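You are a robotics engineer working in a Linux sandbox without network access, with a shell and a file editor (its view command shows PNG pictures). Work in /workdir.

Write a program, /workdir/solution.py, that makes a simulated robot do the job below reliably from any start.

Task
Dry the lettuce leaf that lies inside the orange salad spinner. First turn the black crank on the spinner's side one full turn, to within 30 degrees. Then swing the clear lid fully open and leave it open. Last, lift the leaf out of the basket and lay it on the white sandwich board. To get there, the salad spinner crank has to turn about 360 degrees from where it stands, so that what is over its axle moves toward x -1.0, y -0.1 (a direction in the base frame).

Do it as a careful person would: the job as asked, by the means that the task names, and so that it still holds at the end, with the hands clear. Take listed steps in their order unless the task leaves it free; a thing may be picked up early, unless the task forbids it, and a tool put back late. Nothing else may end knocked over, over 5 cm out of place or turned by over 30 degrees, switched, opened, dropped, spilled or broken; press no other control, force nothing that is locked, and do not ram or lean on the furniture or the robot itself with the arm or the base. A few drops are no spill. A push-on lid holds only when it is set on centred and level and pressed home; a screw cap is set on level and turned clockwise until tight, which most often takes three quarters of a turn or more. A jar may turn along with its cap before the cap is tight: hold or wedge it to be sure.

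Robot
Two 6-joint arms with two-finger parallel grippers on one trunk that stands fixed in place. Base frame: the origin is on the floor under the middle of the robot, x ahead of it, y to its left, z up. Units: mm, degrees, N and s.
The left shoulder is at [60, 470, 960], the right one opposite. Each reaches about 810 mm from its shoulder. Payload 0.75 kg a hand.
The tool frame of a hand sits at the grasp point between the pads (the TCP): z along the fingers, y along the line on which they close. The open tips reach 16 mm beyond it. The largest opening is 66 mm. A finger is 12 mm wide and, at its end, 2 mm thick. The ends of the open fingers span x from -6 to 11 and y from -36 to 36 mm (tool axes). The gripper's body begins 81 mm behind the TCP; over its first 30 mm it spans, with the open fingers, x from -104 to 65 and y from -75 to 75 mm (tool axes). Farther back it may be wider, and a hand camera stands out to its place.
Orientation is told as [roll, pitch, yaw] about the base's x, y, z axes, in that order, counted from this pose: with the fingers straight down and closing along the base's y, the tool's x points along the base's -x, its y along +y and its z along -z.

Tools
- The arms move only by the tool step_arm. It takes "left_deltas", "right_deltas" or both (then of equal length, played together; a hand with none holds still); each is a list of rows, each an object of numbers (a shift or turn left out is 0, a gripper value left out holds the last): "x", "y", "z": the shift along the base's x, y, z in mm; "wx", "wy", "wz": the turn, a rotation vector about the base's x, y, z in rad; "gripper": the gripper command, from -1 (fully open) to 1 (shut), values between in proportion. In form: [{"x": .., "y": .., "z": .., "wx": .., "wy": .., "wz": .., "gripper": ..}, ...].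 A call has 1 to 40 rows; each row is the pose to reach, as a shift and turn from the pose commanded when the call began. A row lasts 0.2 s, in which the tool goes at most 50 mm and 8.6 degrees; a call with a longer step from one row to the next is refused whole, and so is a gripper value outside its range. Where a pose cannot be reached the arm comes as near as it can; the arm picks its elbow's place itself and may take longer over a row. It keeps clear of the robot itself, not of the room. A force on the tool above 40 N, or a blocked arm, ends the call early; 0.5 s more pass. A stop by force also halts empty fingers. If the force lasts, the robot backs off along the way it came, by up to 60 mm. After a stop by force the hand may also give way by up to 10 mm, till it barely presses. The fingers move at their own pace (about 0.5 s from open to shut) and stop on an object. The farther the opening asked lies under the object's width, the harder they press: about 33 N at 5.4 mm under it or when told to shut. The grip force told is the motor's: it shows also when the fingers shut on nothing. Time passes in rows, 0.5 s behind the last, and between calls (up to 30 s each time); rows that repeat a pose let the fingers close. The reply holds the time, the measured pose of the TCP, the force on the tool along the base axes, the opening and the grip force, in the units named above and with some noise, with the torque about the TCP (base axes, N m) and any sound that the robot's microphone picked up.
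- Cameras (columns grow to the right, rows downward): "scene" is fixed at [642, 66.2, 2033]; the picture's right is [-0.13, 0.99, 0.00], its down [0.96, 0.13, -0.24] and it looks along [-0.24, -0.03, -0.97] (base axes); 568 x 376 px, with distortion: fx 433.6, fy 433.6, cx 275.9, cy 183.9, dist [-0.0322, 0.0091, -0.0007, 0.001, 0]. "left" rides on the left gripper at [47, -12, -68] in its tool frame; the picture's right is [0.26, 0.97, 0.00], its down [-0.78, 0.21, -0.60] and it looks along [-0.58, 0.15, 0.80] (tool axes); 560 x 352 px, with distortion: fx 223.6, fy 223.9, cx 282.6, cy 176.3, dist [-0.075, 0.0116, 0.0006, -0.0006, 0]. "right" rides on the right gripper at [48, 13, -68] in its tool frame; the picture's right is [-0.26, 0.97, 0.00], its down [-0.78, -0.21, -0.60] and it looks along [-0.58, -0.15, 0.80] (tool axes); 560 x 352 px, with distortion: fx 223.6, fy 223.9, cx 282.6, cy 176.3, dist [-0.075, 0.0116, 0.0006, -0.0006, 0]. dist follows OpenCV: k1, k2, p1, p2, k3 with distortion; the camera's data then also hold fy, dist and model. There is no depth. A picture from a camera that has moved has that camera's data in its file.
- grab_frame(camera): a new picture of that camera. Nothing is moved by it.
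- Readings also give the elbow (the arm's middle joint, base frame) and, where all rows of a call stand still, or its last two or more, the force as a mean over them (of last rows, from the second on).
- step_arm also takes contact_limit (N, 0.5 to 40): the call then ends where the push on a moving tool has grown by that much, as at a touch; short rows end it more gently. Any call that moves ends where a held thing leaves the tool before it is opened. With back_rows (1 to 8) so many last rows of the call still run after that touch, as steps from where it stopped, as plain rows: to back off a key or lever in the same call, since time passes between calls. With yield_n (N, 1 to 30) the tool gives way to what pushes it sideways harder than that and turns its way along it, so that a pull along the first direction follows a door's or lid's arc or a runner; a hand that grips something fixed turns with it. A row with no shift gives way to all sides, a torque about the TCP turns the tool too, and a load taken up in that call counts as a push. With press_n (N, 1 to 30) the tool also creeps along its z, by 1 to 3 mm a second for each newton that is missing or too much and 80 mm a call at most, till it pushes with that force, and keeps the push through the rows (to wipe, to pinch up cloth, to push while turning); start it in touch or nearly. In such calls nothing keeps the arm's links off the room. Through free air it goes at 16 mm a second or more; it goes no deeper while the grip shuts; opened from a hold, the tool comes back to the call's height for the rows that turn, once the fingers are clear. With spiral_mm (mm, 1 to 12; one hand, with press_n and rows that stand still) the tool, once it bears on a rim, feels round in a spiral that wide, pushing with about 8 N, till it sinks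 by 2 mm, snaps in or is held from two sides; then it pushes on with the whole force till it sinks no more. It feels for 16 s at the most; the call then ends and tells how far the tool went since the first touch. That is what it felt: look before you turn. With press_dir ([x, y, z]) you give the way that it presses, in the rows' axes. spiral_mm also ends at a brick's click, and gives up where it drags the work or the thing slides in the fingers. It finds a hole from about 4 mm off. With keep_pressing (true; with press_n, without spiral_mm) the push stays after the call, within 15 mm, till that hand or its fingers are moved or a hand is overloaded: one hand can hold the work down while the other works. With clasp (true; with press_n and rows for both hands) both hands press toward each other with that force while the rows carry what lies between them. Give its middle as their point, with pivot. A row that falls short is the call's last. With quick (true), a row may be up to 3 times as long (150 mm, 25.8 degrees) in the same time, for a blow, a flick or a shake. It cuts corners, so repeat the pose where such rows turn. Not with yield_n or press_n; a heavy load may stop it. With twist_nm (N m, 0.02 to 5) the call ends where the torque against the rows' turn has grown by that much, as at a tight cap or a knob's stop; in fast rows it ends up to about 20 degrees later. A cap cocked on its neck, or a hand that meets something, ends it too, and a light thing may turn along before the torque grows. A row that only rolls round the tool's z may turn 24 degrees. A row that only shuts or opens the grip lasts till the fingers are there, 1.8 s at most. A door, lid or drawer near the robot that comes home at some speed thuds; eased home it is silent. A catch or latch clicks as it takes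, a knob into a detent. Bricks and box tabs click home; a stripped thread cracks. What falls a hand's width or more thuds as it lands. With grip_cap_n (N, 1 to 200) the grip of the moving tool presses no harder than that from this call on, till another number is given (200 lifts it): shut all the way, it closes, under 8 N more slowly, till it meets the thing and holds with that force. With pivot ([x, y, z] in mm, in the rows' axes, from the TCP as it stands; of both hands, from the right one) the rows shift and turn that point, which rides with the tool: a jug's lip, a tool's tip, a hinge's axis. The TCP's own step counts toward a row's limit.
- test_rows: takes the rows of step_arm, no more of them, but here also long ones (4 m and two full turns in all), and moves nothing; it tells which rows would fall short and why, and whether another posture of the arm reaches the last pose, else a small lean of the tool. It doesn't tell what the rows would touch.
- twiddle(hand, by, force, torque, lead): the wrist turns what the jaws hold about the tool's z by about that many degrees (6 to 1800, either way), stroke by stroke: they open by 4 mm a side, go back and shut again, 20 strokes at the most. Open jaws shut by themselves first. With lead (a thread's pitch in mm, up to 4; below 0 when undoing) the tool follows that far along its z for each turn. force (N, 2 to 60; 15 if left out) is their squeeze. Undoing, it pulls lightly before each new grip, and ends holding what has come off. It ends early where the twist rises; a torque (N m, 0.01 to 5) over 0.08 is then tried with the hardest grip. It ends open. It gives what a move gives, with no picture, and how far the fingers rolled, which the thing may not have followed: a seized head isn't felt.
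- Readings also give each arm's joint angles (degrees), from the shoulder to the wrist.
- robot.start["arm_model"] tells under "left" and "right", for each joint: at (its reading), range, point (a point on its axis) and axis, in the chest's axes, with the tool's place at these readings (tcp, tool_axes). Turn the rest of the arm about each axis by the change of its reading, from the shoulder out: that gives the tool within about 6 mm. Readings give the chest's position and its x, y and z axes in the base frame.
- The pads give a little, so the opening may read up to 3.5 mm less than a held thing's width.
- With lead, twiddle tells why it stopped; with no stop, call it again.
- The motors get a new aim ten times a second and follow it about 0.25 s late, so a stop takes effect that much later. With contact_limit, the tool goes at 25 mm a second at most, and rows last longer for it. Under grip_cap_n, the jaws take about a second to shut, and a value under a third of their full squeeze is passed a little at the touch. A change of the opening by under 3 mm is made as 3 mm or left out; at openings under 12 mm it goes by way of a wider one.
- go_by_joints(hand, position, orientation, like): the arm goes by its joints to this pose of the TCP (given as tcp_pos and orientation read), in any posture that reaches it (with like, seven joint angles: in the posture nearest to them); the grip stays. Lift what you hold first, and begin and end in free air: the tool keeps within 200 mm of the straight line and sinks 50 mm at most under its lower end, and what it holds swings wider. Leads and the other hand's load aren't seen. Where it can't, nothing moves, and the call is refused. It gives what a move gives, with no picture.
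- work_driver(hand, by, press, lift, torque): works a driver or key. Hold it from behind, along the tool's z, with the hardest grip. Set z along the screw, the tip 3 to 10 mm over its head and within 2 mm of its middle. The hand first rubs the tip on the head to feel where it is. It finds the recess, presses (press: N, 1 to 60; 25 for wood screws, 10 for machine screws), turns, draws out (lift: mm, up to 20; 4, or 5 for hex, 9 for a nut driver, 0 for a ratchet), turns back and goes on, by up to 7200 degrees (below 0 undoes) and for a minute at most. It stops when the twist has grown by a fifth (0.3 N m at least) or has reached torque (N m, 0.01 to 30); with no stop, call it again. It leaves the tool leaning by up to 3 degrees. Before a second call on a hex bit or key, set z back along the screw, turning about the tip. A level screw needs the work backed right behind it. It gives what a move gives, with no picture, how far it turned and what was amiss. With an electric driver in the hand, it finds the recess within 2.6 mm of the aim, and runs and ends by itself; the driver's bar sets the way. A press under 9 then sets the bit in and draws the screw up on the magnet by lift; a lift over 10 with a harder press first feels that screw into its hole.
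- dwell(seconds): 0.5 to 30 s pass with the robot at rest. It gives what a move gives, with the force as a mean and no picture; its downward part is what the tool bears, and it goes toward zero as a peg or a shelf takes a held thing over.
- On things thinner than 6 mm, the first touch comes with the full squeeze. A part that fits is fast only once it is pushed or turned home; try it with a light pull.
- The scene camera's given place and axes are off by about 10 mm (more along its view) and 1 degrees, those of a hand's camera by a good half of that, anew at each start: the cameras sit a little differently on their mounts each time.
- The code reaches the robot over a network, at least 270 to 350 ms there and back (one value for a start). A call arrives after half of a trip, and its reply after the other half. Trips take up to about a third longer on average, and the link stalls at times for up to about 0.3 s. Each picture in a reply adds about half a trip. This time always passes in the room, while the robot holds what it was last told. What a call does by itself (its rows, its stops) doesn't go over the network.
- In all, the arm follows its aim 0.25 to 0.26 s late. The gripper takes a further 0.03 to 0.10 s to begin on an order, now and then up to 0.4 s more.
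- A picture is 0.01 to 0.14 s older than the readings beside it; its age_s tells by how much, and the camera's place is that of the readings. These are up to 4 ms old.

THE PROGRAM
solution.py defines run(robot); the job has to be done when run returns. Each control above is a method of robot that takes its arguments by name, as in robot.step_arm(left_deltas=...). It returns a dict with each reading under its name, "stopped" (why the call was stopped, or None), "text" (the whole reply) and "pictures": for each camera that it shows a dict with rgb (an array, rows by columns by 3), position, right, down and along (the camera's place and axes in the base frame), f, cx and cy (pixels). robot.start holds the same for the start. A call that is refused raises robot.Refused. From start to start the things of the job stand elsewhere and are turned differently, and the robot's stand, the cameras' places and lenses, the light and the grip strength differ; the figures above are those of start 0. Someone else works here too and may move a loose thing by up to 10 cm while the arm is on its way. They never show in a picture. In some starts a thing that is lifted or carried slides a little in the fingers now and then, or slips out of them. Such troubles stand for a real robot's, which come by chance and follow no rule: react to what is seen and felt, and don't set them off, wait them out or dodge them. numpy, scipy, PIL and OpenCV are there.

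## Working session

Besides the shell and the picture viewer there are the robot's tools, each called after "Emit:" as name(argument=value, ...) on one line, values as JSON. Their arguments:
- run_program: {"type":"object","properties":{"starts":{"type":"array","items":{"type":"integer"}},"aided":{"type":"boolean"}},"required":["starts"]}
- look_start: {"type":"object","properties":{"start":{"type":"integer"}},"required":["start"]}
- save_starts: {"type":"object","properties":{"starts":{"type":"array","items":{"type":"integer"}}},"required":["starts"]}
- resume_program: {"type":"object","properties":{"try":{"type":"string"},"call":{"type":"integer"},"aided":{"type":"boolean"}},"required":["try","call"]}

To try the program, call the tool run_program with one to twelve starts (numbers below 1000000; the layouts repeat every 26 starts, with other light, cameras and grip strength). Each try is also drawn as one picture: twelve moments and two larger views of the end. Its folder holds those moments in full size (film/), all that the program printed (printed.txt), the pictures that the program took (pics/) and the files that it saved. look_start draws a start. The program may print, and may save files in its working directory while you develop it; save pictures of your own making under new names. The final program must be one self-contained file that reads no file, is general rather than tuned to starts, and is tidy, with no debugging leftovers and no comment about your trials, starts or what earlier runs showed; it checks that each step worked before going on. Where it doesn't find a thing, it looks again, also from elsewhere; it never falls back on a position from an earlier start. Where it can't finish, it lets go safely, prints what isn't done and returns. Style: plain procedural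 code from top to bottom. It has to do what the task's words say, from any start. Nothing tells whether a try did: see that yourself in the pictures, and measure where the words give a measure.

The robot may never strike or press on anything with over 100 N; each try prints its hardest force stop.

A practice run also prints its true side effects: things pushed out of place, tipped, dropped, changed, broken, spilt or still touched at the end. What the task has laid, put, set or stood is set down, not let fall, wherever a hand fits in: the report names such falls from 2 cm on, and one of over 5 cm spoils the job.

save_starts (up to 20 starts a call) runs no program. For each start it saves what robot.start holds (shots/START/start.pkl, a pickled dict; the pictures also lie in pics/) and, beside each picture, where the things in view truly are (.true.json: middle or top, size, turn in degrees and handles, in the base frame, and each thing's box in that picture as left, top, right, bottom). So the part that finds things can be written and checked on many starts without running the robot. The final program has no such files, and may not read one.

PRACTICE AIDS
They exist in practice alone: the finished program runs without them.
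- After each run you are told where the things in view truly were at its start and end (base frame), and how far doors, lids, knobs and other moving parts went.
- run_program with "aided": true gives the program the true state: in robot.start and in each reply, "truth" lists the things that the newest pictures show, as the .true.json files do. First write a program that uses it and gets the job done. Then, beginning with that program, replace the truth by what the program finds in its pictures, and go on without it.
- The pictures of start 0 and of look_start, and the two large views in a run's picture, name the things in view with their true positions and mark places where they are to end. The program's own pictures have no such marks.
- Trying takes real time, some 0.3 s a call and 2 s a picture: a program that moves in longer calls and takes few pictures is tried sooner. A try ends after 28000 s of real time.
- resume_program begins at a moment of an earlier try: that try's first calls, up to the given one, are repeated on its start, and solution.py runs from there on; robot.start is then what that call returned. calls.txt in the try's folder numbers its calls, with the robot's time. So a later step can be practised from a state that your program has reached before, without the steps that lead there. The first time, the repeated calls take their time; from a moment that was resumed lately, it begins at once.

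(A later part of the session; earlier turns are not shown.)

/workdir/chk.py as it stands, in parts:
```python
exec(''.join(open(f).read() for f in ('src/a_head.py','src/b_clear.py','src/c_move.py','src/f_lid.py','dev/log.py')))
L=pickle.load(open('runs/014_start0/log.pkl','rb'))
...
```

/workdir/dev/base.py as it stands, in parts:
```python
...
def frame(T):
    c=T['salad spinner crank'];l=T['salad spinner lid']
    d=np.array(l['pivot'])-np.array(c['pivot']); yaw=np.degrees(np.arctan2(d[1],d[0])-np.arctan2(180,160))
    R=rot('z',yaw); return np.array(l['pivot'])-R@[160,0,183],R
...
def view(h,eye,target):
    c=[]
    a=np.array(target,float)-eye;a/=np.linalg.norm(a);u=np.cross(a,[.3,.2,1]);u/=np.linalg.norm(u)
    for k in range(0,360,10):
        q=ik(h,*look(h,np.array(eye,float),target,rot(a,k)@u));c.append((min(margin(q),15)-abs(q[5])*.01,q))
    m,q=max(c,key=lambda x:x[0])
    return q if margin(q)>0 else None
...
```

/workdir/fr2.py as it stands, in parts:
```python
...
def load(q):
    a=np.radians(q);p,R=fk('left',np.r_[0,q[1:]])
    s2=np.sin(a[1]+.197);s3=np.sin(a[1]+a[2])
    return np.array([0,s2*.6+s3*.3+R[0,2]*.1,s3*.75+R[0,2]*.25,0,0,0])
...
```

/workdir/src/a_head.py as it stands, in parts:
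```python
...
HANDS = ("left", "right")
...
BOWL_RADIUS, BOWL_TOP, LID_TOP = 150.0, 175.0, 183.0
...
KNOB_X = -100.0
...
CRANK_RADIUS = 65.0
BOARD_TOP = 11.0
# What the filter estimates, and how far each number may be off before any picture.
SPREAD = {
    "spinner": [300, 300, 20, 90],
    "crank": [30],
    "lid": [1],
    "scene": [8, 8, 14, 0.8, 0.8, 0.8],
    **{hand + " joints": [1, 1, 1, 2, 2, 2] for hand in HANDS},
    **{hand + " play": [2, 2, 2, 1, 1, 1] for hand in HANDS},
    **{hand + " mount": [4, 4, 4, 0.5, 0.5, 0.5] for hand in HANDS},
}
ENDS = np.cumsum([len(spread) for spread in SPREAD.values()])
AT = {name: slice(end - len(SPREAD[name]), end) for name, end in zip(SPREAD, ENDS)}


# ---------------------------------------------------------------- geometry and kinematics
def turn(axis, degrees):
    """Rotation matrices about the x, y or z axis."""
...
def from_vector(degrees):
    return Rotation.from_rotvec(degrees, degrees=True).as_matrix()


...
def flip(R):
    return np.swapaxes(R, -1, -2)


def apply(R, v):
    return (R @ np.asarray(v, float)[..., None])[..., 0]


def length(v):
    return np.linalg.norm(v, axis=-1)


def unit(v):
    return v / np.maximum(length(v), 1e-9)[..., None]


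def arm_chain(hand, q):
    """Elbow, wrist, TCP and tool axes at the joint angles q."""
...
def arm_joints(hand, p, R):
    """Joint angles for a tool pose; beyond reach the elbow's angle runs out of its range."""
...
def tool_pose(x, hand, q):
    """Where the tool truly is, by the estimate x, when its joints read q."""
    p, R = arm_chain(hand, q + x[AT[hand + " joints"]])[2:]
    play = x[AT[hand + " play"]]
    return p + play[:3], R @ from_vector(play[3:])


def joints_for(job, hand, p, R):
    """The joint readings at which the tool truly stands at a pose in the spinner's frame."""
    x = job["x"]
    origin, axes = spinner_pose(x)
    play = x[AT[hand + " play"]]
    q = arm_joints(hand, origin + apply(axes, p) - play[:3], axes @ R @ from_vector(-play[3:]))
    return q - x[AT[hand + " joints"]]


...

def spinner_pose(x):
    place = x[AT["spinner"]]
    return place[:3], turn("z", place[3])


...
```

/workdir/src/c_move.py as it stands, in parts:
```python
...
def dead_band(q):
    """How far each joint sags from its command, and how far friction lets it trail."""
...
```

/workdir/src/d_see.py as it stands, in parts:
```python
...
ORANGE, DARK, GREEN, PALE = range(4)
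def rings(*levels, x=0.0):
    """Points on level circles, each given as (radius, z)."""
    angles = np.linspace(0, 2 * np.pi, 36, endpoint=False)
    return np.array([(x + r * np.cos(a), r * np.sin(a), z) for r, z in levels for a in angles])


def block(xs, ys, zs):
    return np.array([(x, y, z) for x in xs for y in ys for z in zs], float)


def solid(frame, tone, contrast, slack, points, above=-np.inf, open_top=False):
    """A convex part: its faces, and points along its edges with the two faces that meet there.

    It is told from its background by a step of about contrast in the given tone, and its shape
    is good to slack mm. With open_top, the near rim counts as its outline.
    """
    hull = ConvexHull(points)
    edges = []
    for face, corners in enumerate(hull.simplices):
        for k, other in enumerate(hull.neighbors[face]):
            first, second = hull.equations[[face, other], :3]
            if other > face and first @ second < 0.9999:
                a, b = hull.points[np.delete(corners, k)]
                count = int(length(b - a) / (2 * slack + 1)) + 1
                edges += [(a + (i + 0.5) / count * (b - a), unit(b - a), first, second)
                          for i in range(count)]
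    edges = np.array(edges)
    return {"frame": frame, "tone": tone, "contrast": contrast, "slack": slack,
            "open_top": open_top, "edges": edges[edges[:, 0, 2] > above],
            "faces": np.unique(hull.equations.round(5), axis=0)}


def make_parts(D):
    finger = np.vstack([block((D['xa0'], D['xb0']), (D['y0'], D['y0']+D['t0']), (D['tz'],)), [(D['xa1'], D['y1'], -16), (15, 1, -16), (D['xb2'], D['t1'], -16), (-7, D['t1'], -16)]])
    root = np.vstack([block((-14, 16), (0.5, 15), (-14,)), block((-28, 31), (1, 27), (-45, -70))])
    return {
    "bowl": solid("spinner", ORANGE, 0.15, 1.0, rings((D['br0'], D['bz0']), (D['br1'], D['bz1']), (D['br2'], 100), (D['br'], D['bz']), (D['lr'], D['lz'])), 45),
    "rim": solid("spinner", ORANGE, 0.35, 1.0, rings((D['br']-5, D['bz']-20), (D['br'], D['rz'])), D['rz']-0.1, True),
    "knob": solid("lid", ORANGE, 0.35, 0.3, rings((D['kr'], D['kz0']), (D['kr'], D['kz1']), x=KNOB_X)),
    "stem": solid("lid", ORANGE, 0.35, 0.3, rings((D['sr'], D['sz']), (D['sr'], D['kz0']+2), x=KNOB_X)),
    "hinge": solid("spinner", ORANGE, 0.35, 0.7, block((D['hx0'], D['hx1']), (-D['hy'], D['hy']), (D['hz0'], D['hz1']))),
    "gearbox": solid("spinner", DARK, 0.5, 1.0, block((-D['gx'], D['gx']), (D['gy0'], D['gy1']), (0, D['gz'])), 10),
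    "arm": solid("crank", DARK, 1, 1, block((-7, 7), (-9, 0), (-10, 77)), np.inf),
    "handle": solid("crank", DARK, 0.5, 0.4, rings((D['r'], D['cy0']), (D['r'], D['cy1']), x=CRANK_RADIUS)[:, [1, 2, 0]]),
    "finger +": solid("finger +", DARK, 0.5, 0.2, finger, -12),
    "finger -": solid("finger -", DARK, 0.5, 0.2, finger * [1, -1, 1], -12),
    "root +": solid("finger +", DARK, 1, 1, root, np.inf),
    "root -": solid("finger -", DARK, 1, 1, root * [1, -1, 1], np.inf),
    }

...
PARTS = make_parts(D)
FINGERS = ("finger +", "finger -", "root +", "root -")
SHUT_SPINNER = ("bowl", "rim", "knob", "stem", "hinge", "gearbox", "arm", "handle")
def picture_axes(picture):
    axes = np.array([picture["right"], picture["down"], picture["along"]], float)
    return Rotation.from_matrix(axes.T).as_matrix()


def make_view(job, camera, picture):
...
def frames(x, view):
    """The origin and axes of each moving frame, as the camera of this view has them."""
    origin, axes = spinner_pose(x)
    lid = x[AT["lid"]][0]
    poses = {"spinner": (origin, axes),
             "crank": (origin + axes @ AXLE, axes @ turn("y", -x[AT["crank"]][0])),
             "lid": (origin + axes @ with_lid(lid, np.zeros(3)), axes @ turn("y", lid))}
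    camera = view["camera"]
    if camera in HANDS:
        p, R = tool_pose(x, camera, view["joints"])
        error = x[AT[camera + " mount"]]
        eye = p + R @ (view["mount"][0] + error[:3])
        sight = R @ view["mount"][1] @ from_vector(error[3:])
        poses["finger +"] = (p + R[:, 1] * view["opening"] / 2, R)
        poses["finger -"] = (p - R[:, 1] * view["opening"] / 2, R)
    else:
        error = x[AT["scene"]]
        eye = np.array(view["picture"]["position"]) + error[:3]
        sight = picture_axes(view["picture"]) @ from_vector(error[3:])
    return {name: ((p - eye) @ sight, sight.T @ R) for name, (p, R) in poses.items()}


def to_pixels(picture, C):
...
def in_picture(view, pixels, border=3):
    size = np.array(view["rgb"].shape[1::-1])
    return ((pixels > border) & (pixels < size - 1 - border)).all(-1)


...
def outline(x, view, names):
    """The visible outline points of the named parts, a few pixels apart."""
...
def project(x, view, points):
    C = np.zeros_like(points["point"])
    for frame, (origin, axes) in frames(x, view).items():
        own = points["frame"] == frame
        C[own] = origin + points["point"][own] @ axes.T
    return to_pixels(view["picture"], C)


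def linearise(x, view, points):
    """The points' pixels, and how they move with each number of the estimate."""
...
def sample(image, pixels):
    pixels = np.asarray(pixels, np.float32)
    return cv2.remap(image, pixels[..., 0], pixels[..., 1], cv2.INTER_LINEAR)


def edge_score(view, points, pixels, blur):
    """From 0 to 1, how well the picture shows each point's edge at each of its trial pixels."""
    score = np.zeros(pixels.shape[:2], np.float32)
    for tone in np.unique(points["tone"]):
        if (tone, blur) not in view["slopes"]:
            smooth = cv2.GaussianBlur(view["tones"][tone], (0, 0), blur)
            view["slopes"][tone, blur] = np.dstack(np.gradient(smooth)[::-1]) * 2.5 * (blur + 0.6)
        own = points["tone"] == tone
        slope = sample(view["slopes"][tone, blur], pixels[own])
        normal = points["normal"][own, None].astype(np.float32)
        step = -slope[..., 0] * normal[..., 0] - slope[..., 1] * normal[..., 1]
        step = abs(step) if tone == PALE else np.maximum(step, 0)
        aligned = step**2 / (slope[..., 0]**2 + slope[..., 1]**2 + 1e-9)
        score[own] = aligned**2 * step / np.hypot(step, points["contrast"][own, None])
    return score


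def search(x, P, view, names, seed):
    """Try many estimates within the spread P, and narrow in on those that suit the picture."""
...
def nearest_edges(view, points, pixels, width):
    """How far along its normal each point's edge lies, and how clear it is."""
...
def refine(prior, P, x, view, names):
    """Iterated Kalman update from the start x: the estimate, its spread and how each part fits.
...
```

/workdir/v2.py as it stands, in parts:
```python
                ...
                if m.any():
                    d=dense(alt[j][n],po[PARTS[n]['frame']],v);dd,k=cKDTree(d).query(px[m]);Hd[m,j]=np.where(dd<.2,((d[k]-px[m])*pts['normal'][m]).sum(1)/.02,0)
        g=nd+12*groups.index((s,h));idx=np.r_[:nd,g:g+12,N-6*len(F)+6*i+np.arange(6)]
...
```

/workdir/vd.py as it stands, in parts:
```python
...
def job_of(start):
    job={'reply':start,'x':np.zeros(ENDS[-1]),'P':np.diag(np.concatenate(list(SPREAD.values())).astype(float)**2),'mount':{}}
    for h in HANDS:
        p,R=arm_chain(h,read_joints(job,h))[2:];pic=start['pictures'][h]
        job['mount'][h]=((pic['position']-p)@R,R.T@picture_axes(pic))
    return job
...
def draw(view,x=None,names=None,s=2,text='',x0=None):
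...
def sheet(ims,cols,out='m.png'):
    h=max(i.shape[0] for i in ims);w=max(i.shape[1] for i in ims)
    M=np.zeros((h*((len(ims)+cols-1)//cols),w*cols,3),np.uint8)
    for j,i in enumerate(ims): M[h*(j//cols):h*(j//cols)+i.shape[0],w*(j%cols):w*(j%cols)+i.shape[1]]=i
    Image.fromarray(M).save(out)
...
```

```bash
cd /workdir && sed -i "s/d=dense(alt\[j\]\[n\],po\[PARTS\[n\]\['frame'\]\],v);/d=np.r_[dense(alt[j][n],po[PARTS[n]['frame']],v),[[0,0]]];/" v2.py && python3 v2.py
```

```text
5 {'rim': '0.70', 'finger -': '0.56', 'handle': '0.48', 'finger +': '0.52', 'hinge': '0.19', 'bowl': '1.13', 'knob': '0.24', 'gearbox': '1.11', 'stem': '0.24'}
4 {'rim': '0.33', 'finger -': '0.18', 'handle': '0.24', 'finger +': '0.19', 'hinge': '0.17', 'bowl': '0.67', 'knob': '0.17', 'gearbox': '0.49', 'stem': '0.15'}
3 {'rim': '0.27', 'finger -': '0.12', 'handle': '0.19', 'finger +': '0.13', 'hinge': '0.16', 'bowl': '0.75', 'knob': '0.16', 'gearbox': '0.37', 'stem': '0.15'}
3 {'rim': '0.25', 'finger -': '0.12', 'handle': '0.18', 'finger +': '0.13', 'hinge': '0.16', 'bowl': '0.53', 'knob': '0.16', 'gearbox': '0.36', 'stem': '0.15'}
2 {'rim': '0.25', 'finger -': '0.12', 'handle': '0.18', 'finger +': '0.12', 'hinge': '0.16', 'bowl': '0.45', 'knob': '0.16', 'gearbox': '0.33', 'stem': '0.15'}
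2 {'finger -': '0.11', 'handle': '0.18', 'finger +': '0.12', 'hinge': '0.15', 'bowl': '0.56', 'knob': '0.16', 'rim': '0.24', 'gearbox': '0.32', 'stem': '0.15'}
1.5 {'rim': '0.24', 'finger -': '0.11', 'handle': '0.17', 'finger +': '0.12', 'hinge': '0.15', 'bowl': '0.40', 'knob': '0.15', 'gearbox': '0.30', 'stem': '0.14'}
br1=137.5(0.4), br2=143.1(0.3), rz=174.1(0.2), br=151.4(0.2), bz=180.6(2.7), lr=151.4(0.3), lz=183.8(0.4), kr=17.7(0.1), kz0=203.2(0.2), kz1=218.1(0.2), sr=7.8(0.1), sz=183.0(5.0), hx0=146.9(0.7), hx1=174.8(0.3), hy=24.5(0.2), hz0=103.3(0.6), hz1=187.9(0.4), gx=23.7(0.2), gy0=-172.6(0.3), gy1=-142.1(0.6), gz=160.7(0.4), r=11.5(0.0), cy0=-7.0(0.4), cy1=-74.9(0.3), xa0=-1.3(0.3), xb0=8.6(0.3), y0=0.1(0.1), t0=1.7(0.2), xa1=-12.2(0.4), y1=3.0(0.1), xb2=15.1(0.3), t1=15.6(0.4)
0 left 12 [ 0.7 -0.8  1.1 -3.3 -1.5  0.2] [-3.3 -0.8 -0.3 -0.1  0.2 -0.3] [1.3 0.7 1.5 0.4 0.2 0.2]
0 right 12 [ 0.5 -0.   0.3 -1.  -0.8 -1. ] [ 4.2  1.1  5.6 -0.  -0.  -0.1] [0.5 0.3 0.9 0.2 0.2 0.2]
2 left 12 [-0.5  0.1 -0.2  1.3  0.1  2.3] [ 1.6  2.5  3.2  0.4  0.  -0. ] [0.4 0.3 0.4 0.1 0.1 0.1]
2 right 12 [ 1.7 -0.2  0.4 -3.9 -1.6 -2.5] [ 6.8 -4.1  0.5 -0.3 -0.3 -0.3] [0.8 0.7 0.7 0.2 0.3 0.2]
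6 right 12 [ 1.2 -1.   1.  -4.8 -1.9  0. ] [-7.5 -4.8 15.7 -0.4 -0.   0.5] [1.  1.2 1.  0.4 0.4 0.3]
10 left 11 [ 0.7  0.5 -0.7 -0.1  2.4  0.9] [ 0.2  4.4  6.5 -0.1  0.1 -0.3] [0.7 1.5 0.6 0.4 0.3 0.2]
10 right 12 [-0.7  0.4 -0.6  1.3  1.4 -3.2] [-7.4  2.8 13.1  0.2  0.1 -0.1] [1.1 1.1 0.8 0.2 0.1 0.2]
15 left 12 [ 0.5  0.2 -0.2 -1.1  1.1  0.9] [  8.9  -3.7 -12.3  -0.2   0.3  -0.1] [1.4 0.8 0.6 0.5 0.3 0.4]
15 right 12 [-1.2 -0.4  0.4  3.5  0.1 -0.4] [ 7.9  2.1 -6.5 -0.3  0.1  0. ] [0.7 0.7 0.6 0.3 0.2 0.2]
17 left 10 [ 0.9  0.1 -0.  -1.9  0.8  3.3] [-6.9  2.4  9.2  0.4  0.3 -0.8] [0.6 0.7 0.5 0.6 0.1 0.3]
17 right 11 [ 0.9 -0.2  0.6 -1.1 -2.   1.5] [-2.5 -3.5  4.2  0.2 -0.2  0.7] [0.7 0.6 0.5 0.3 0.2 0.2]
```

```bash
cd /workdir && cat > v3.py <<'EOF'
exec(open('vd.py').read())
F=pickle.load(open('/tmp/fits.pkl','rb'));D,X=pickle.load(open('/tmp/ba.pkl','rb'));PARTS.update(make_parts(D))
groups=sorted({(s,h) for s,h,_,_ in F});data={g:[] for g in groups}
for (s,h,v,_),x in zip(F,X):
    pts=outline(x,v,SHUT_SPINNER+FINGERS);px,J=linearise(x,v,pts);miss,clear=nearest_edges(v,pts,px,1.5);v['slopes']={}
    H=(J*pts['normal'][...,None]).sum(1);noise=.16+pts['slack']**2;rest=miss**2/(noise+.36);w=np.sqrt(clear**2/(noise*(1+pts['count']/8)*(1+rest/2)**2))
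    Hj,Hm,Hp=(H[:,AT[h+k]] for k in (' joints',' mount',' play'));R=tool_pose(x,h,v['joints'])[1];q=v['joints']
    y=miss+Hj@x[AT[h+' joints']]+Hm@x[AT[h+' mount']]+Hp@x[AT[h+' play']]
    sag=dead_band(q)[0];g=np.array([(arm_chain(h,q+np.eye(6)[k])[2][2]-arm_chain(h,q)[2][2])/3.5 for k in range(6)])
    cols=dict(j=Hj*[1,1,1,2.5,2,2],m=Hm*[8,8,8,.4,.4,.4],base=Hp[:,:3]*4,tt=Hp[:,:3]@R*4,tr=Hp[:,3:]*2,flex=Hj*g*.5,lash=Hj*np.sign(g)*.3,sin=np.c_[Hj*np.sin(np.radians(q)),Hj*np.cos(np.radians(q))]*.5)
    data[s,h].append(({k:c*w[:,None] for k,c in cols.items()},y*w))
for model in ('j m','j m base','j m tt','j m tr','j m tt tr','j m flex','j m lash','j m sin','j m base flex','j m base lash'):
    out=[];S=[]
    for g in groups:
        A=np.vstack([np.hstack([c[k] for k in model.split()]) for c,_ in data[g]]);y=np.concatenate([y for _,y in data[g]])
        M=A.T@A+np.eye(A.shape[1]);z=np.linalg.solve(M,A.T@y);out.append(((y-A@z)**2).sum()+z@z);S.append(z)
    print(model,np.array(out).round(),round(sum(out)))
    if model in('j m base','j m flex'):print(np.array(S))
EOF
python3 v3.py
```

```text
j m [ 715.  122.   66.  269. 1082.  247.  656.  138.  149.  252.  193.] 3890
j m base [309.  95.  50. 135. 205.  55.  87.  63. 101. 229. 105.] 1433
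[[ 1.2 -0.1  0.2 -1.3 -0.8  0.3 -0.4 -0.1 -0.  -0.   0.3 -0.8 -1.4  0.8  0.1]
 [ 0.3  0.1  0.4 -0.4 -0.4 -0.7  0.5  0.2  0.7 -0.5 -0.5 -0.3 -0.1  0.1  0.6]
 [-0.6 -0.  -0.1  0.5  0.1  1.2  0.2  0.3  0.4  0.9  0.3 -0.   0.3  0.  -0.2]
 [ 1.2 -0.1  0.  -1.5 -0.7 -1.4  0.9 -0.5  0.1 -1.5 -1.  -0.7 -1.1  0.6 -0.7]
 [ 1.5 -0.9  0.3 -1.8 -1.   0.2 -0.9 -0.6  2.  -1.6  0.   1.4 -1.2  0.6 -0.9]
 [-0.2 -0.  -0.  -0.   1.2  0.2  0.   0.6  0.8 -0.2  0.3 -0.8  2.4  0.5  0. ]
 [-0.6  0.1  0.1  0.5  0.7 -1.7 -0.9  0.4  1.7 -0.  -0.1 -0.1  1.1  0.3  0.4]
 [ 0.4 -0.   0.  -0.5  0.5  0.5  1.1 -0.6 -1.6 -1.2  1.8 -0.1  0.8  0.1 -0. ]
 [-1.2 -0.3 -0.   1.4  0.1 -0.3  1.   0.3 -0.8 -1.1  0.4  0.3 -0.3 -0.5 -0.4]
 [ 0.7  0.1  0.  -0.8  0.4  1.6 -0.8  0.3  1.2  0.9  0.5 -1.9  0.5  0.5  0.2]
 [ 0.4  0.5 -0.2 -0.5 -1.   0.7 -0.3 -0.4  0.5  1.  -0.4  1.7 -1.3 -0.1  0.3]]
j m tt [577. 117.  60. 261. 856. 126. 529. 117. 124. 238. 161.] 3165
j m tr [ 714.  121.   65.  265. 1050.  244.  635.  128.  148.  251.  191.] 3812
j m tt tr [571. 116.  58. 257. 854. 126. 525. 110. 123. 237. 159.] 3136
j m flex [466.  97.  53. 162. 301. 156. 250. 124. 147. 216. 117.] 2090
[[ 0.9 -0.9  1.9 -1.3 -0.7  0.2 -0.4 -0.1 -0.1 -0.7  0.4 -0.9  0.  -0.2  1.1 -0.7 -0.1  0. ]
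 [ 0.4 -0.4  0.3 -0.4 -0.4 -0.6  0.5  0.2  0.7 -0.5 -0.3 -0.3  0.  -0.3 -0.   0.2  0.3  0. ]
 [-0.5  0.1 -0.3  0.5  0.1  1.2  0.2  0.3  0.4  1.   0.3 -0.   0.  -0.  -0.1  0.  -0.3  0. ]
 [ 1.6 -0.1  0.7 -1.5 -0.8 -1.3  0.9 -0.5  0.1 -1.3 -0.8 -0.8  0.   0.1  0.3 -0.5 -0.4  0. ]
 [ 1.1 -1.4  1.3 -1.7 -0.8  0.1 -0.9 -0.6  2.  -0.8  0.   1.2  0.  -0.   0.5 -2.7 -2.2  0. ]
 [ 0.6  1.6 -1.2 -0.   1.3  0.4  0.   0.5  0.8 -0.4  0.4 -0.7  0.   0.6 -0.3  0.8  0.6  0. ]
 [-0.8  1.1 -0.5  0.5  0.7 -1.7 -0.9  0.4  1.7  0.1 -0.3 -0.1  0.   0.6 -0.1  1.5  0.4  0. ]
 [ 0.7  0.4 -0.3 -0.4  0.6  0.6  1.1 -0.6 -1.5 -1.3  2.3 -0.   0.   0.1 -0.1  0.5  0.2  0. ]
 [-1.2 -0.5  0.3  1.4  0.1 -0.3  1.   0.3 -0.8 -1.2  0.4  0.2  0.  -0.1  0.1 -0.1 -0.1  0. ]
 [ 1.  -0.   0.1 -0.8  0.3  1.7 -0.8  0.3  1.2  0.6  0.7 -2.   0.  -0.1  0.1  0.6  0.5  0. ]
 [ 0.7 -0.4  0.8 -0.5 -1.   0.8 -0.3 -0.5  0.5  0.6 -0.3  1.8  0.  -0.2  0.2 -0.4  0.1  0. ]]
j m lash [566. 114.  58. 189. 407. 221. 478. 129. 149. 245. 126.] 2683
j m sin [399. 101.  42. 141. 218. 114. 124.  74. 110. 217. 112.] 1652
j m base flex [292.  82.  47.  90. 160.  52.  71.  58.  97. 202.  93.] 1244
j m base lash [306.  95.  50. 100. 167.  53.  85.  63. 101. 228.  93.] 1341
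```

```bash
cd /workdir && cp src/d_see.py dev/d_see_param.py && python3 - <<'EOF'
s=open('src/a_head.py').read()
a=s.index('SPREAD = {');b=s.index('ENDS =')
s=s[:a]+'''SPREAD = {
    "spinner": [25, 25, 20, 8],
    "crank": [10],
    "lid": [0.1],
    "leaf": [8, 8, 1, 8],
    "board": [10, 10, 0.5, 3],
    "scene": [7, 7, 20, 0.8, 0.8, 0.8],
    **{hand + " joints": [1.1, 0.5, 0.5, 2.8, 1.8, 2.4] for hand in HANDS},
    **{hand + " base": [5, 3, 3] for hand in HANDS},
    **{hand + " play": [1.2, 1.2, 1.2, 0.35, 0.35, 0.35] for hand in HANDS},
    **{hand + " mount": [3.5, 3.5, 11, 0.45, 0.45, 0.45] for hand in HANDS},
}
'''+s[b:]
s=s.replace("return p + play[:3], R","return p + x[AT[hand + \" base\"]] + play[:3], R")
s=s.replace('''    q = arm_joints(hand, origin + apply(axes, p) - play[:3], axes @ R @ from_vector(-play[3:]))
    return q - x[AT[hand + " joints"]]''','''    place = origin + apply(axes, p) - x[AT[hand + " base"]] - play[:3]
    return arm_joints(hand, place, axes @ R @ from_vector(-play[3:])) - x[AT[hand + " joints"]]''')
s=s.replace('''def spinner_pose(x):
    place = x[AT["spinner"]]
''','''def pose_of(x, thing="spinner"):
    place = x[AT[thing]]
''')
open('src/a_head.py','w').write(s)
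s=open('src/d_see.py').read()
a=s.index('def make_parts');b=s.index('FINGERS = (')
s=s[:a]+'''BOWL_WALL = ((115, 0), (137.5, 40), (143.5, 100))
FINGER_END = np.vstack([block((-1.3, 8.6), (0.1, 1.8), (16,)),
                        [(-12.2, 3, -16), (15, 1, -16), (15.1, 15.6, -16), (-7, 15.6, -16)]])
FINGER_ROOT = np.vstack([block((-12, 16), (2.5, 16), (-14,)), block((-28, 31), (4, 29), (-45, -70))])
LEAF_SHAPE = np.vstack([block((-along, along), (-half, half), (-3, -2))
                        for along, half in ((0, 30), (17, 28), (33, 23), (50, 14))])
PARTS = {
    "bowl": solid("spinner", ORANGE, 0.15, 1.0, rings(*BOWL_WALL, (151.4, 180), (151.4, 184)), 45),
    "open bowl": solid("spinner", ORANGE, 0.3, 1.0, rings(*BOWL_WALL, (151, 178)), 45),
    "rim": solid("spinner", ORANGE, 0.35, 1.0, rings((146, 160), (151.4, 174.1)), 174, True),
    "knob": solid("lid", ORANGE, 0.35, 0.3, rings((17.7, 203.2), (17.7, 218.1), x=KNOB_X)),
    "stem": solid("lid", ORANGE, 0.35, 0.3, rings((7.8, 183), (7.8, 205), x=KNOB_X), 184),
    "hinge": solid("spinner", ORANGE, 0.35, 0.7, block((147, 175), (-24.5, 24.5), (103, 188))),
    "gearbox": solid("spinner", DARK, 0.5, 1.0, block((-23.7, 23.7), (-172.6, -142), (0, 160)), 10),
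    "arm": solid("crank", DARK, 1, 1, block((-7, 7), (-7, 2), (-10, 77)), np.inf),
    "handle": solid("crank", DARK, 0.5, 0.4,
                    rings((11.5, -7), (11.5, -75), x=CRANK_RADIUS)[:, [1, 2, 0]]),
    "leaf": solid("leaf", GREEN, 0.2, 1.0, LEAF_SHAPE),
    "board": solid("board", PALE, 0.06, 2.0, block((-190, 190), (-130, 130), (-1, 0))),
    "finger +": solid("finger +", DARK, 0.5, 0.2, FINGER_END, -12),
    "finger -": solid("finger -", DARK, 0.5, 0.2, FINGER_END * [1, -1, 1], -12),
    "root +": solid("finger +", DARK, 1, 1, FINGER_ROOT, np.inf),
    "root -": solid("finger -", DARK, 1, 1, FINGER_ROOT * [1, -1, 1], np.inf),
}
'''+s[b:]
s=s.replace('''poses = {"spinner": (origin, axes),
''','''poses = {"spinner": (origin, axes), "leaf": pose_of(x, "leaf"), "board": pose_of(x, "board"),
''')
s=s.replace('eye = p + R @ (view["mount"][0] + error[:3])\n        sight = R @ view["mount"][1] @ from_vector(error[3:])','eye, sight = p + R @ view["mount"][0], R @ view["mount"][1]')
s=s.replace('''        eye = np.array(view["picture"]["position"]) + error[:3]
        sight = picture_axes(view["picture"]) @ from_vector(error[3:])
''','''        eye, sight = np.array(view["picture"]["position"]), picture_axes(view["picture"])
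    eye, sight = eye + sight @ error[:3], sight @ from_vector(error[3:])
''')
s=s.replace("step = abs(step) if tone == PALE else np.maximum(step, 0)","step = np.maximum(step, 0)")
open('src/d_see.py','w').write(s)
EOF
sed -i 's/spinner_pose(/pose_of(/g' src/*.py dev/e8.py
cat > src/e_find.py <<'EOF'
# ---------------------------------------------------------------- finding things

def loosened(P, name, spread):
    """The covariance P with more doubt about one thing."""
    P = P.copy()
    P[AT[name], AT[name]] += np.diag(np.square(spread))
    return P


def guessed(x, P, name, value):
    """The estimate with one thing set to a fresh, rough guess."""
    x, P = x.copy(), P.copy()
    x[AT[name]] = value
    P[AT[name]] = P[:, AT[name]] = 0
    return x, loosened(P, name, SPREAD[name])


def fit_share(fits, names):
    good, seen = sum(fits[name] for name in names)
    return good / (seen + 3)


def fit(x, P, view, names, tries=2):
    """The best of a direct fit and some searches."""
    starts = [x] + [search(x, P, view, names, seed) for seed in range(tries)]
    results = [refine(x, P, start, view, names) for start in starts]
    merits = [sum(6 * good / np.sqrt(seen + 20) for good, seen in fits.values())
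              - 0.5 * (found - x) @ np.linalg.solve(P, found - x) for found, _, fits in results]
    return results[np.argmax(merits)]


def pixels_of(x, view, points):
    """Pixels of points given in the base frame."""
    origin, axes = pose_of(x)
    place, turned = frames(x, view)["spinner"]
    return to_pixels(view["picture"], place + (points - origin) @ axes @ turned.T)


def points_at(x, view, pixels, height):
    """Where the rays through some pixels meet a level plane of the base frame."""
    picture = view["picture"]
    lens = np.array([[picture["f"], 0, picture["cx"]],
                     [0, picture.get("fy", picture["f"]), picture["cy"]], [0, 0, 1]])
    flat = cv2.undistortPoints(np.array(pixels, float)[:, None], lens,
                               np.array(picture.get("dist", np.zeros(5)), float))[:, 0]
    origin, axes = pose_of(x)
    place, turned = frames(x, view)["spinner"]
    eye = origin - axes @ turned.T @ place
    rays = np.c_[flat, np.ones(len(flat))] @ turned @ axes.T
    return eye + rays * (height - eye[2]) / np.minimum(rays[:, 2:], -1e-3)


def flat_scores(x, view, places, edge, outward, part):
    """How well a level outline shows at each of many places (x, y, z, turn)."""
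    R = turn("z", places[:, 3])
    on, off = (pixels_of(x, view, np.swapaxes(places[:, None, :3] + points @ flip(R), 0, 1))
               for points in (edge, edge + outward))
    smooth = cv2.GaussianBlur(view["tones"][PARTS[part]["tone"]], (0, 0), 1.0)
    step = 2.5 * unit(off - on)
    jump = np.maximum(sample(smooth, on - step) - sample(smooth, on + step), 0)
    score = jump / np.hypot(jump, PARTS[part]["contrast"])
    return np.where(in_picture(view, on), score, 0.35).mean(0)


def best_places(places, scores, count, apart):
    chosen = []
    for _ in range(count):
        chosen.append(places[scores.argmax()])
        scores = np.where(length(places - chosen[-1]) < apart, -1, scores)
    return chosen


def find_spinner(job, view):
    """Search a whole picture for the bowl's round top, then for the way it is turned."""
    x, names = job["x"], job["parts"]
    height = x[AT["spinner"]][2]
    rows, columns = view["rgb"].shape[:2]
    grid = np.mgrid[0:columns:3, 0:rows:3].reshape(2, -1).T
    places = points_at(x, view, grid[::len(grid) // 32000 + 1], height + LID_TOP) - [0, 0, LID_TOP]
    places = np.c_[places, np.zeros(len(places))][length(places[:, :2]) < 1400]
    if not len(places):
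        return False
    scores = flat_scores(x, view, places, rings((151, LID_TOP)), rings((1, 0)), "bowl")
    results = []
    for place in best_places(places, scores, 5, 60):
        merits = []
        turns = np.arange(-180, 180, 8)
        for angle in turns:
            trial = guessed(x, job["P"], "spinner", place + [0, 0, 0, angle])[0]
            points = outline(trial, view, names)
            pixels = project(trial, view, points)[:, None]
            merits.append((edge_score(view, points, pixels, 3)[:, 0]
                           / np.sqrt(points["count"] + 20)).sum())
        for angle in turns[np.argsort(merits)[-2:]]:
            start = guessed(x, job["P"], "spinner", place + [0, 0, 0, angle])
            results.append(fit(*start, view, names, 1))
    x, P, fits = max(results, key=lambda result: sum(fit_share(result[2], [n]) for n in names))
    job["fits"] = fits
    if fit_share(fits, names) < 0.45 or fit_share(fits, ("knob", "hinge", "handle")) < 0.4:
        return False
    job["x"], job["P"] = x, P
    return True


def find_board(job, view):
    """Search the table around the spinner for the board's rectangle."""
    x = job["x"]
    origin, axes = pose_of(x)
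    grid = np.mgrid[-200:251:9, -480:-230:9, BOARD_TOP:BOARD_TOP + 1, -27:28:3].reshape(4, -1).T
    places = np.c_[origin + grid[:, :3] @ axes.T, grid[:, 3] + x[AT["spinner"]][3]]
    edge = np.vstack([block(np.linspace(-165, 165, 16), (-130, 130), (0,)),
                      block((-190, 190), np.linspace(-105, 105, 12), (0,))])
    scores = flat_scores(x, view, places, edge, np.trunc(edge / [190, 130, 1]), "board")
    results = [fit(*guessed(x, job["P"], "board", place), view, job["parts"] + ("board",), 1)
               for place in best_places(places, scores, 6, 15)]
    x, P, fits = max(results, key=lambda result: fit_share(result[2], ["board"]))
    job["fits"] = fits
    if fit_share(fits, ["board"]) < 0.55:
        return False
    job["x"], job["P"] = x, P
    return True


EOF
cat > v4.py <<'EOF'
exec(open('vd.py').read())
from multiprocessing import Pool
ST=pickle.load(open('stands.pkl','rb'))
def one(i):
    s=pickle.load(open(f'shots/{i}/start.pkl','rb'));job=job_of(s);job['parts']=SHUT_SPINNER;job['x'][2]=750
    v=make_view(job,'scene',s['pictures']['scene']);t=time.time();ok=find_spinner(job,v);f=job['fits']
    e=job['x'][:4]-ST[i]['sp'];txt='%d %s %s c%.1f %.2f %.2f'%(i,ok,e,job['x'][4],fit_share(f,SHUT_SPINNER),fit_share(f,('knob','hinge','handle')))
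    ok2=find_board(job,v);o,A=pose_of(job['x']);b=job['x'][AT['board']];eb=(b[:3]-o)@A-ST[i]['board']
    txt+=' board %s %s %.2f %.1fs'%(ok2,eb[:2],fit_share(job['fits'],['board']),time.time()-t)
    bad=not ok or not ok2 or abs(e[:3]).max()>45 or abs(e[3])>3 or abs(eb).max()>10 or fit_share(f,SHUT_SPINNER)<.6 or abs(job['x'][4])>5
    return txt,bad,draw(v,job['x'],SHUT_SPINNER+('board',),1,str(i)),e
with Pool(2) as p: R=p.map(one,list(ST))
for i,r in enumerate(R):
    if r[1] or i<4:print(r[0])
print(np.std([r[3] for r in R],0),np.mean([r[3] for r in R],0))
sheet(([r[2] for r in R if r[1]]+[R[0][2]])[:12],3)
EOF
export OMP_NUM_THREADS=1 OPENBLAS_NUM_THREADS=1; time python3 v4.py
```

```text
0 True [-12.   -9.7  -9.1   1.4] c-0.2 0.77 0.91 board True [-1.4 -1.4] 0.77 2.9s
1 True [ 1.3 11.9 -2.9 -0.7] c-0.7 0.80 0.93 board True [-3.5 -1.1] 0.93 2.8s
2 True [-6.9 -8.3  9.6 -0.4] c-0.6 0.90 0.94 board True [-4.  -3.3] 0.75 2.8s
3 True [ 8.3 -6.6  7.2 -0.5] c0.2 0.81 0.93 board True [-0.8 -1.6] 0.82 2.8s
6 False [-439.2  575.6   -9.     2.6] c0.0 0.14 0.17 board False [ -4.9 327.5] 0.45 2.9s
12 False [-477.  -145.9    8.    -1.1] c0.0 0.38 0.46 board True [ 174.1 -153.7] 0.65 2.6s
16 False [-456.4 -360.3    6.    -4.2] c0.0 0.23 0.13 board False [ 20.1 324.7] 0.44 2.9s
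20 False [-465.7 -178.6   -1.    -5.5] c0.0 0.29 0.26 board True [ 226.6 -145. ] 0.67 2.8s
25 True [ 14.5 -14.5  -7.6  -0. ] c-0.7 0.77 0.86 board True [  4.  -10.4] 0.94 2.7s
26 False [-448.8 -300.     2.    -5.8] c0.0 0.20 0.26 board False [-20.8 333.7] 0.53 2.7s
29 True [-3.7  4.3  5.8 -0.2] c-0.5 0.85 0.91 board True [-11.4  -3.6] 0.78 2.8s
35 True [-16.8  -7.5  -7.2  -0.8] c-0.6 0.84 0.81 board True [-3.7 -8.6] 0.92 2.6s
39 False [-504.6 -290.5   -5.     4.9] c0.0 0.29 0.30 board True [119.4  37.4] 0.64 2.7s
51 True [-4.4  4.  -6.7 -0.3] c-0.0 0.81 0.89 board True [ -0.4 -11.7] 0.92 2.9s
55 True [-16.7 -23.5  -2.1  -0.8] c0.0 0.84 0.90 board True [-11.9  -6.1] 0.78 2.8s
66 False [-436.2 -722.9   -9.   -51.4] c0.0 0.45 0.17 board False [ 19.5 324.9] 0.35 2.8s
71 False [-466.9 -180.7   -3.    -6.2] c0.0 0.22 0.03 board True [ 251.2 -137.1] 0.65 3.1s
78 True [ 1.6 22.8  7.   0.9] c1.2 0.88 0.89 board True [-36.2   4.3] 0.81 2.7s
[126.7 111.8   6.8   5.3] [-36.8 -15.2  -0.7  -0.5]
real	2m27.309s
user	4m24.038s
sys	0m11.234s
```

View /workdir/m.png

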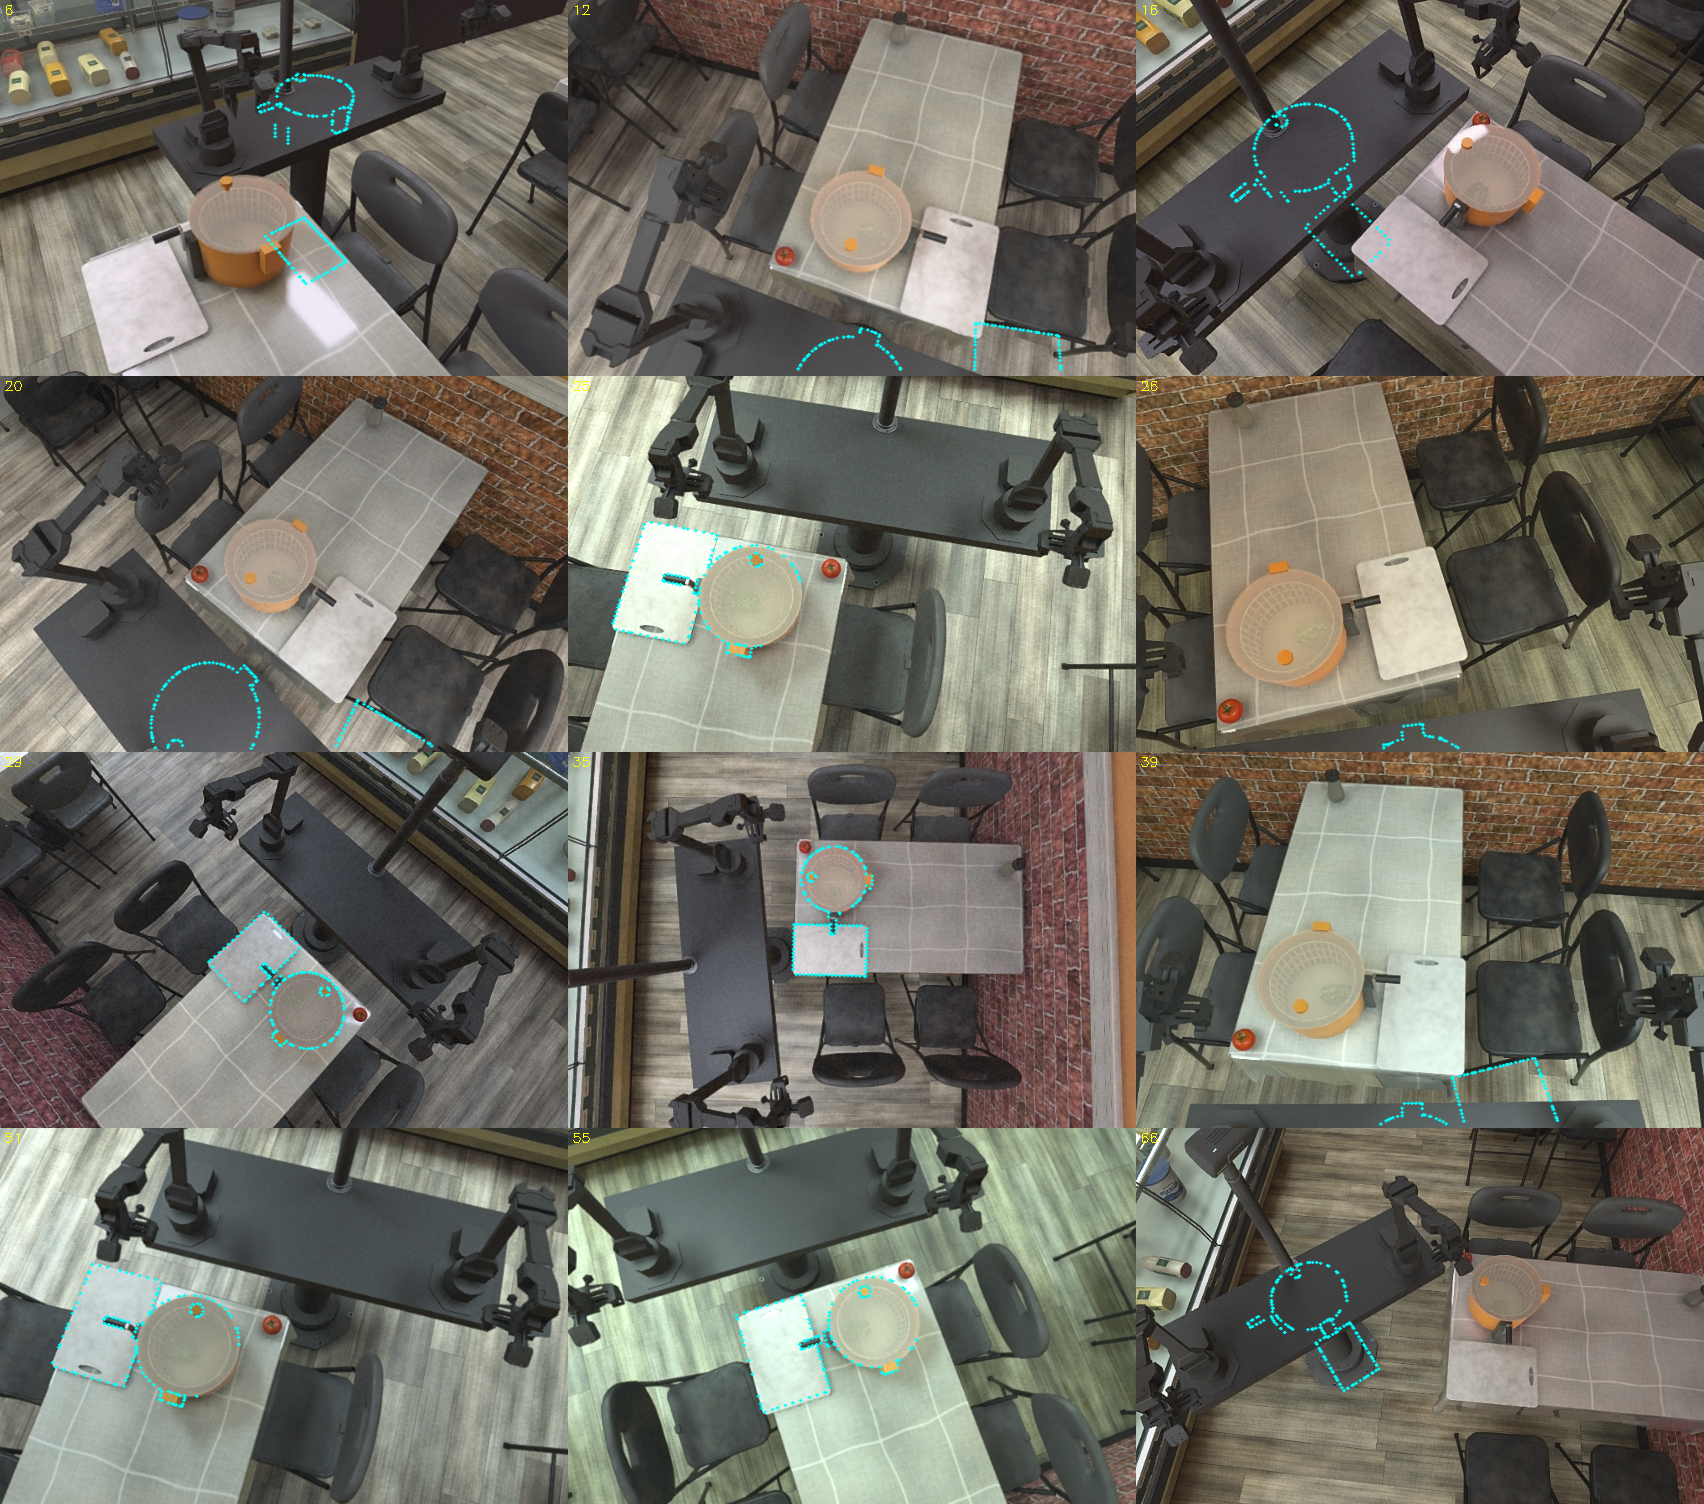

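```bash
cd /workdir && python3 - <<'EOF'
s=open('src/e_find.py').read()
s=s.replace('''    jump = np.maximum(sample(smooth, on - step) - sample(smooth, on + step), 0)
    score = jump / np.hypot(jump, PARTS[part]["contrast"])
    return np.where(in_picture(view, on), score, 0.35).mean(0)''','''    jump = sample(smooth, on - step) - sample(smooth, on + step)
    return np.where(in_picture(view, on), jump / np.hypot(jump, PARTS[part]["contrast"]), 0.2)''')
s=s.replace('"""How well a level outline shows at each of many places (x, y, z, turn)."""','"""The signed contrast at each point of a level outline, for many places (x, y, z, turn)."""')
s=s.replace("best_places(places, scores, 5, 60)","best_places(places, abs(scores).mean(0), 6, 40)").replace("best_places(places, scores, 6, 15)","best_places(places, scores.mean(0), 6, 15)")
open('src/e_find.py','w').write(s)
EOF
sed -i 's/abs(eb).max()>10/abs(eb).max()>13/' v4.py; export OMP_NUM_THREADS=1 OPENBLAS_NUM_THREADS=1; time python3 v4.py
```

```text
0 True [-12.   -9.7  -9.1   1.4] c-0.2 0.77 0.91 board True [-1.4 -1.4] 0.77 3.3s
1 True [-3.2 15.9 -3.7 -0.5] c-0.7 0.80 0.91 board True [-1.8 -5.4] 0.93 3.1s
2 True [  0.1 -17.   10.4  -0.6] c-0.6 0.92 0.94 board True [-17.8  -4.1] 0.74 3.2s
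3 True [ 8.3 -6.6  7.2 -0.5] c0.2 0.81 0.93 board True [-2.5  3.9] 0.84 3.1s
12 False [-477.  -145.9    8.    -1.1] c0.0 0.24 0.41 board True [ 171.9 -123.6] 0.63 3.0s
39 False [-504.6 -290.5   -5.     4.9] c0.0 0.27 0.28 board True [119.4  37.4] 0.64 2.9s
78 True [ 1.6 22.8  7.   0.9] c1.2 0.88 0.89 board True [-36.2   4.3] 0.81 3.4s
[70.  34.8  7.   0.8] [-10.1  -2.9  -0.8   0.2]
real	2m45.531s
user	5m1.976s
sys	0m8.871s
```

View /workdir/m.png

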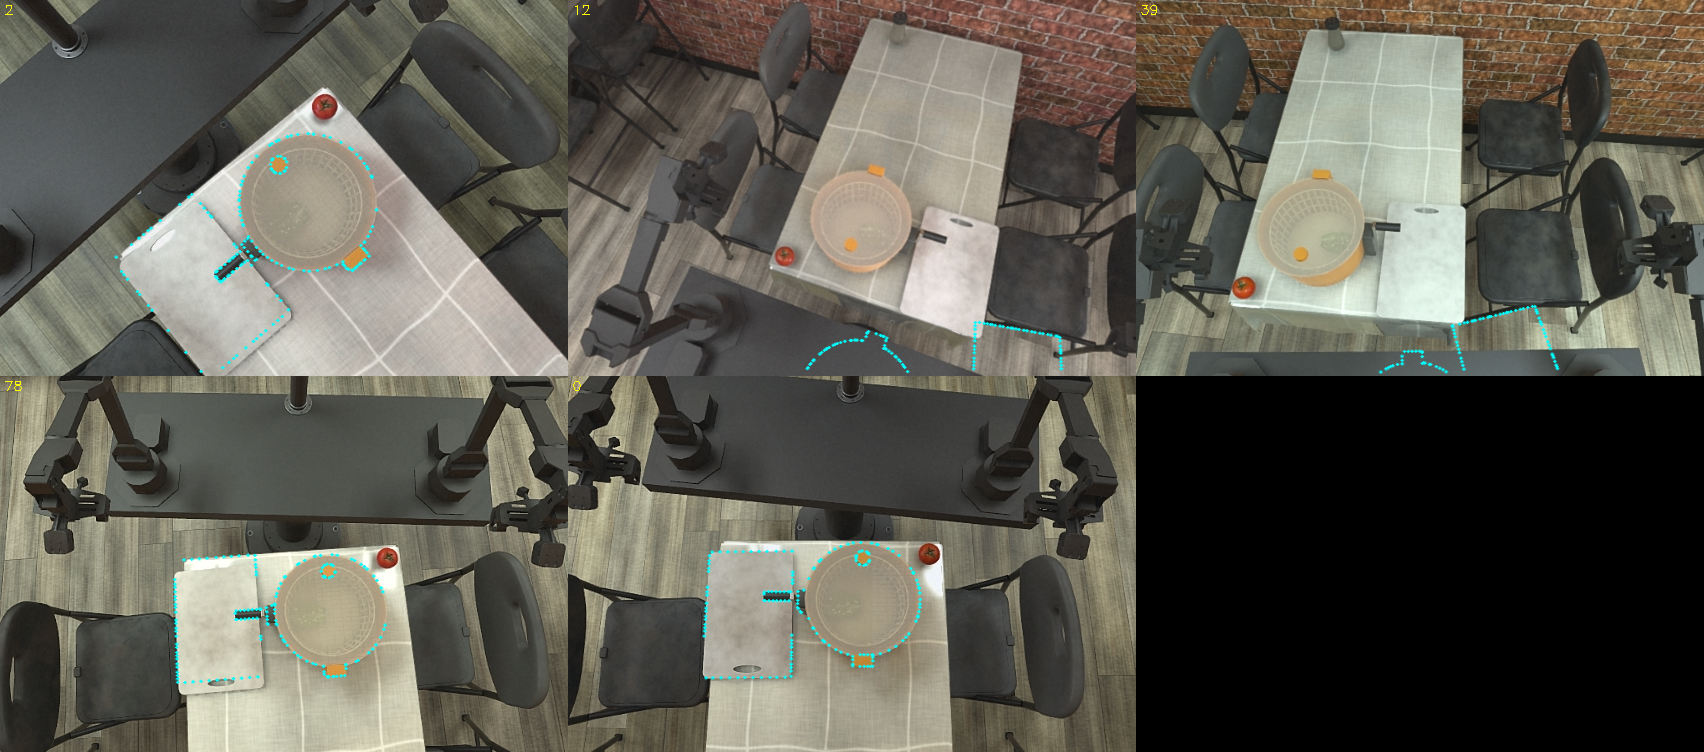

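```bash
cd /workdir && python3 - <<'EOF'
s=open('src/e_find.py').read()
s=s.replace('''    scores = flat_scores(x, view, places, rings((151, LID_TOP)), rings((1, 0)), "bowl")
''','''    rim, within = (abs(flat_scores(x, view, places, rings((r, LID_TOP)), rings((1, 0)), "bowl"))
                   for r in (151, 60))
''').replace("abs(scores).mean(0), 6, 40","(rim - 0.6 * within).mean(0), 5, 40")
open('src/e_find.py','w').write(s)
EOF
cat > v5.py <<'EOF'
exec(open('vd.py').read())
from multiprocessing import Pool
ST=pickle.load(open('stands.pkl','rb'))
def one(i):
    s=pickle.load(open(f'shots/{i}/start.pkl','rb'));job=job_of(s);job['parts']=SHUT_SPINNER;job['x'][2]=750
    v=make_view(job,'scene',s['pictures']['scene']);ok=find_spinner(job,v)
    return ok,job['x'],job['P'],fit_share(job['fits'],SHUT_SPINNER)
with Pool(2) as p: R=p.map(one,list(ST))
print([i for i,r in enumerate(R) if not r[0]],np.abs([r[1][:4]-ST[i]['sp'] for i,r in enumerate(R)]).max(0),min(r[3] for r in R),max(abs(r[1][4]) for r in R))
pickle.dump(R,open('/tmp/sp.pkl','wb'))
EOF
cat > v6.py <<'EOF'
import sys,glob
src=open('vd.py').read();neg,con,slack=map(float,sys.argv[1:4])
exec(src)
s=open('src/d_see.py').read().replace("step = np.maximum(step, 0)","step = np.maximum(step, -%f*step*(tone==PALE))"%neg).replace('PALE, 0.06, 2.0','PALE, %f, %f'%(con,slack));exec(s)
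exec(open('src/e_find.py').read().replace("scores.mean(0), 6","np.maximum(scores,-%f*scores).mean(0), 6"%neg))
ST=pickle.load(open('stands.pkl','rb'));SP=pickle.load(open('/tmp/sp.pkl','rb'))
def one(i):
    s=pickle.load(open(f'shots/{i}/start.pkl','rb'));job=job_of(s);job['parts']=SHUT_SPINNER;job['x'],job['P']=SP[i][1:3]
    v=make_view(job,'scene',s['pictures']['scene']);find_board(job,v);o,A=pose_of(job['x']);b=job['x'][AT['board']]
    return np.r_[((b[:3]-o)@A-ST[i]['board'])[:2],fit_share(job['fits'],['board'])]
R=np.array([one(i) for i in ST]);print(sys.argv[1:],np.median(R,0),[(i,r[:2].round().tolist()) for i,r in enumerate(R) if abs(r).max()>11],R[:,2].min())
EOF
export OMP_NUM_THREADS=1 OPENBLAS_NUM_THREADS=1; python3 v5.py; (python3 v6.py 0 0.03 1.5 & python3 v6.py 0.5 0.04 1.5; wait)
```

```text
[] [30.8 35.2 17.8  1.8] 0.7301587301587301 2.8838932902807626
['0', '0.03', '1.5'] [-1.4 -2.   0.9] [(0, [-34.0, -2.0]), (2, [-15.0, -4.0]), (34, [-43.0, -2.0]), (78, [-34.0, 1.0])] 0.7377049180327869
['0.5', '0.04', '1.5'] [-1.2 -2.   0.9] [(0, [-32.0, -2.0]), (28, [-15.0, -2.0]), (78, [-35.0, 2.0])] 0.7540983606557377
```

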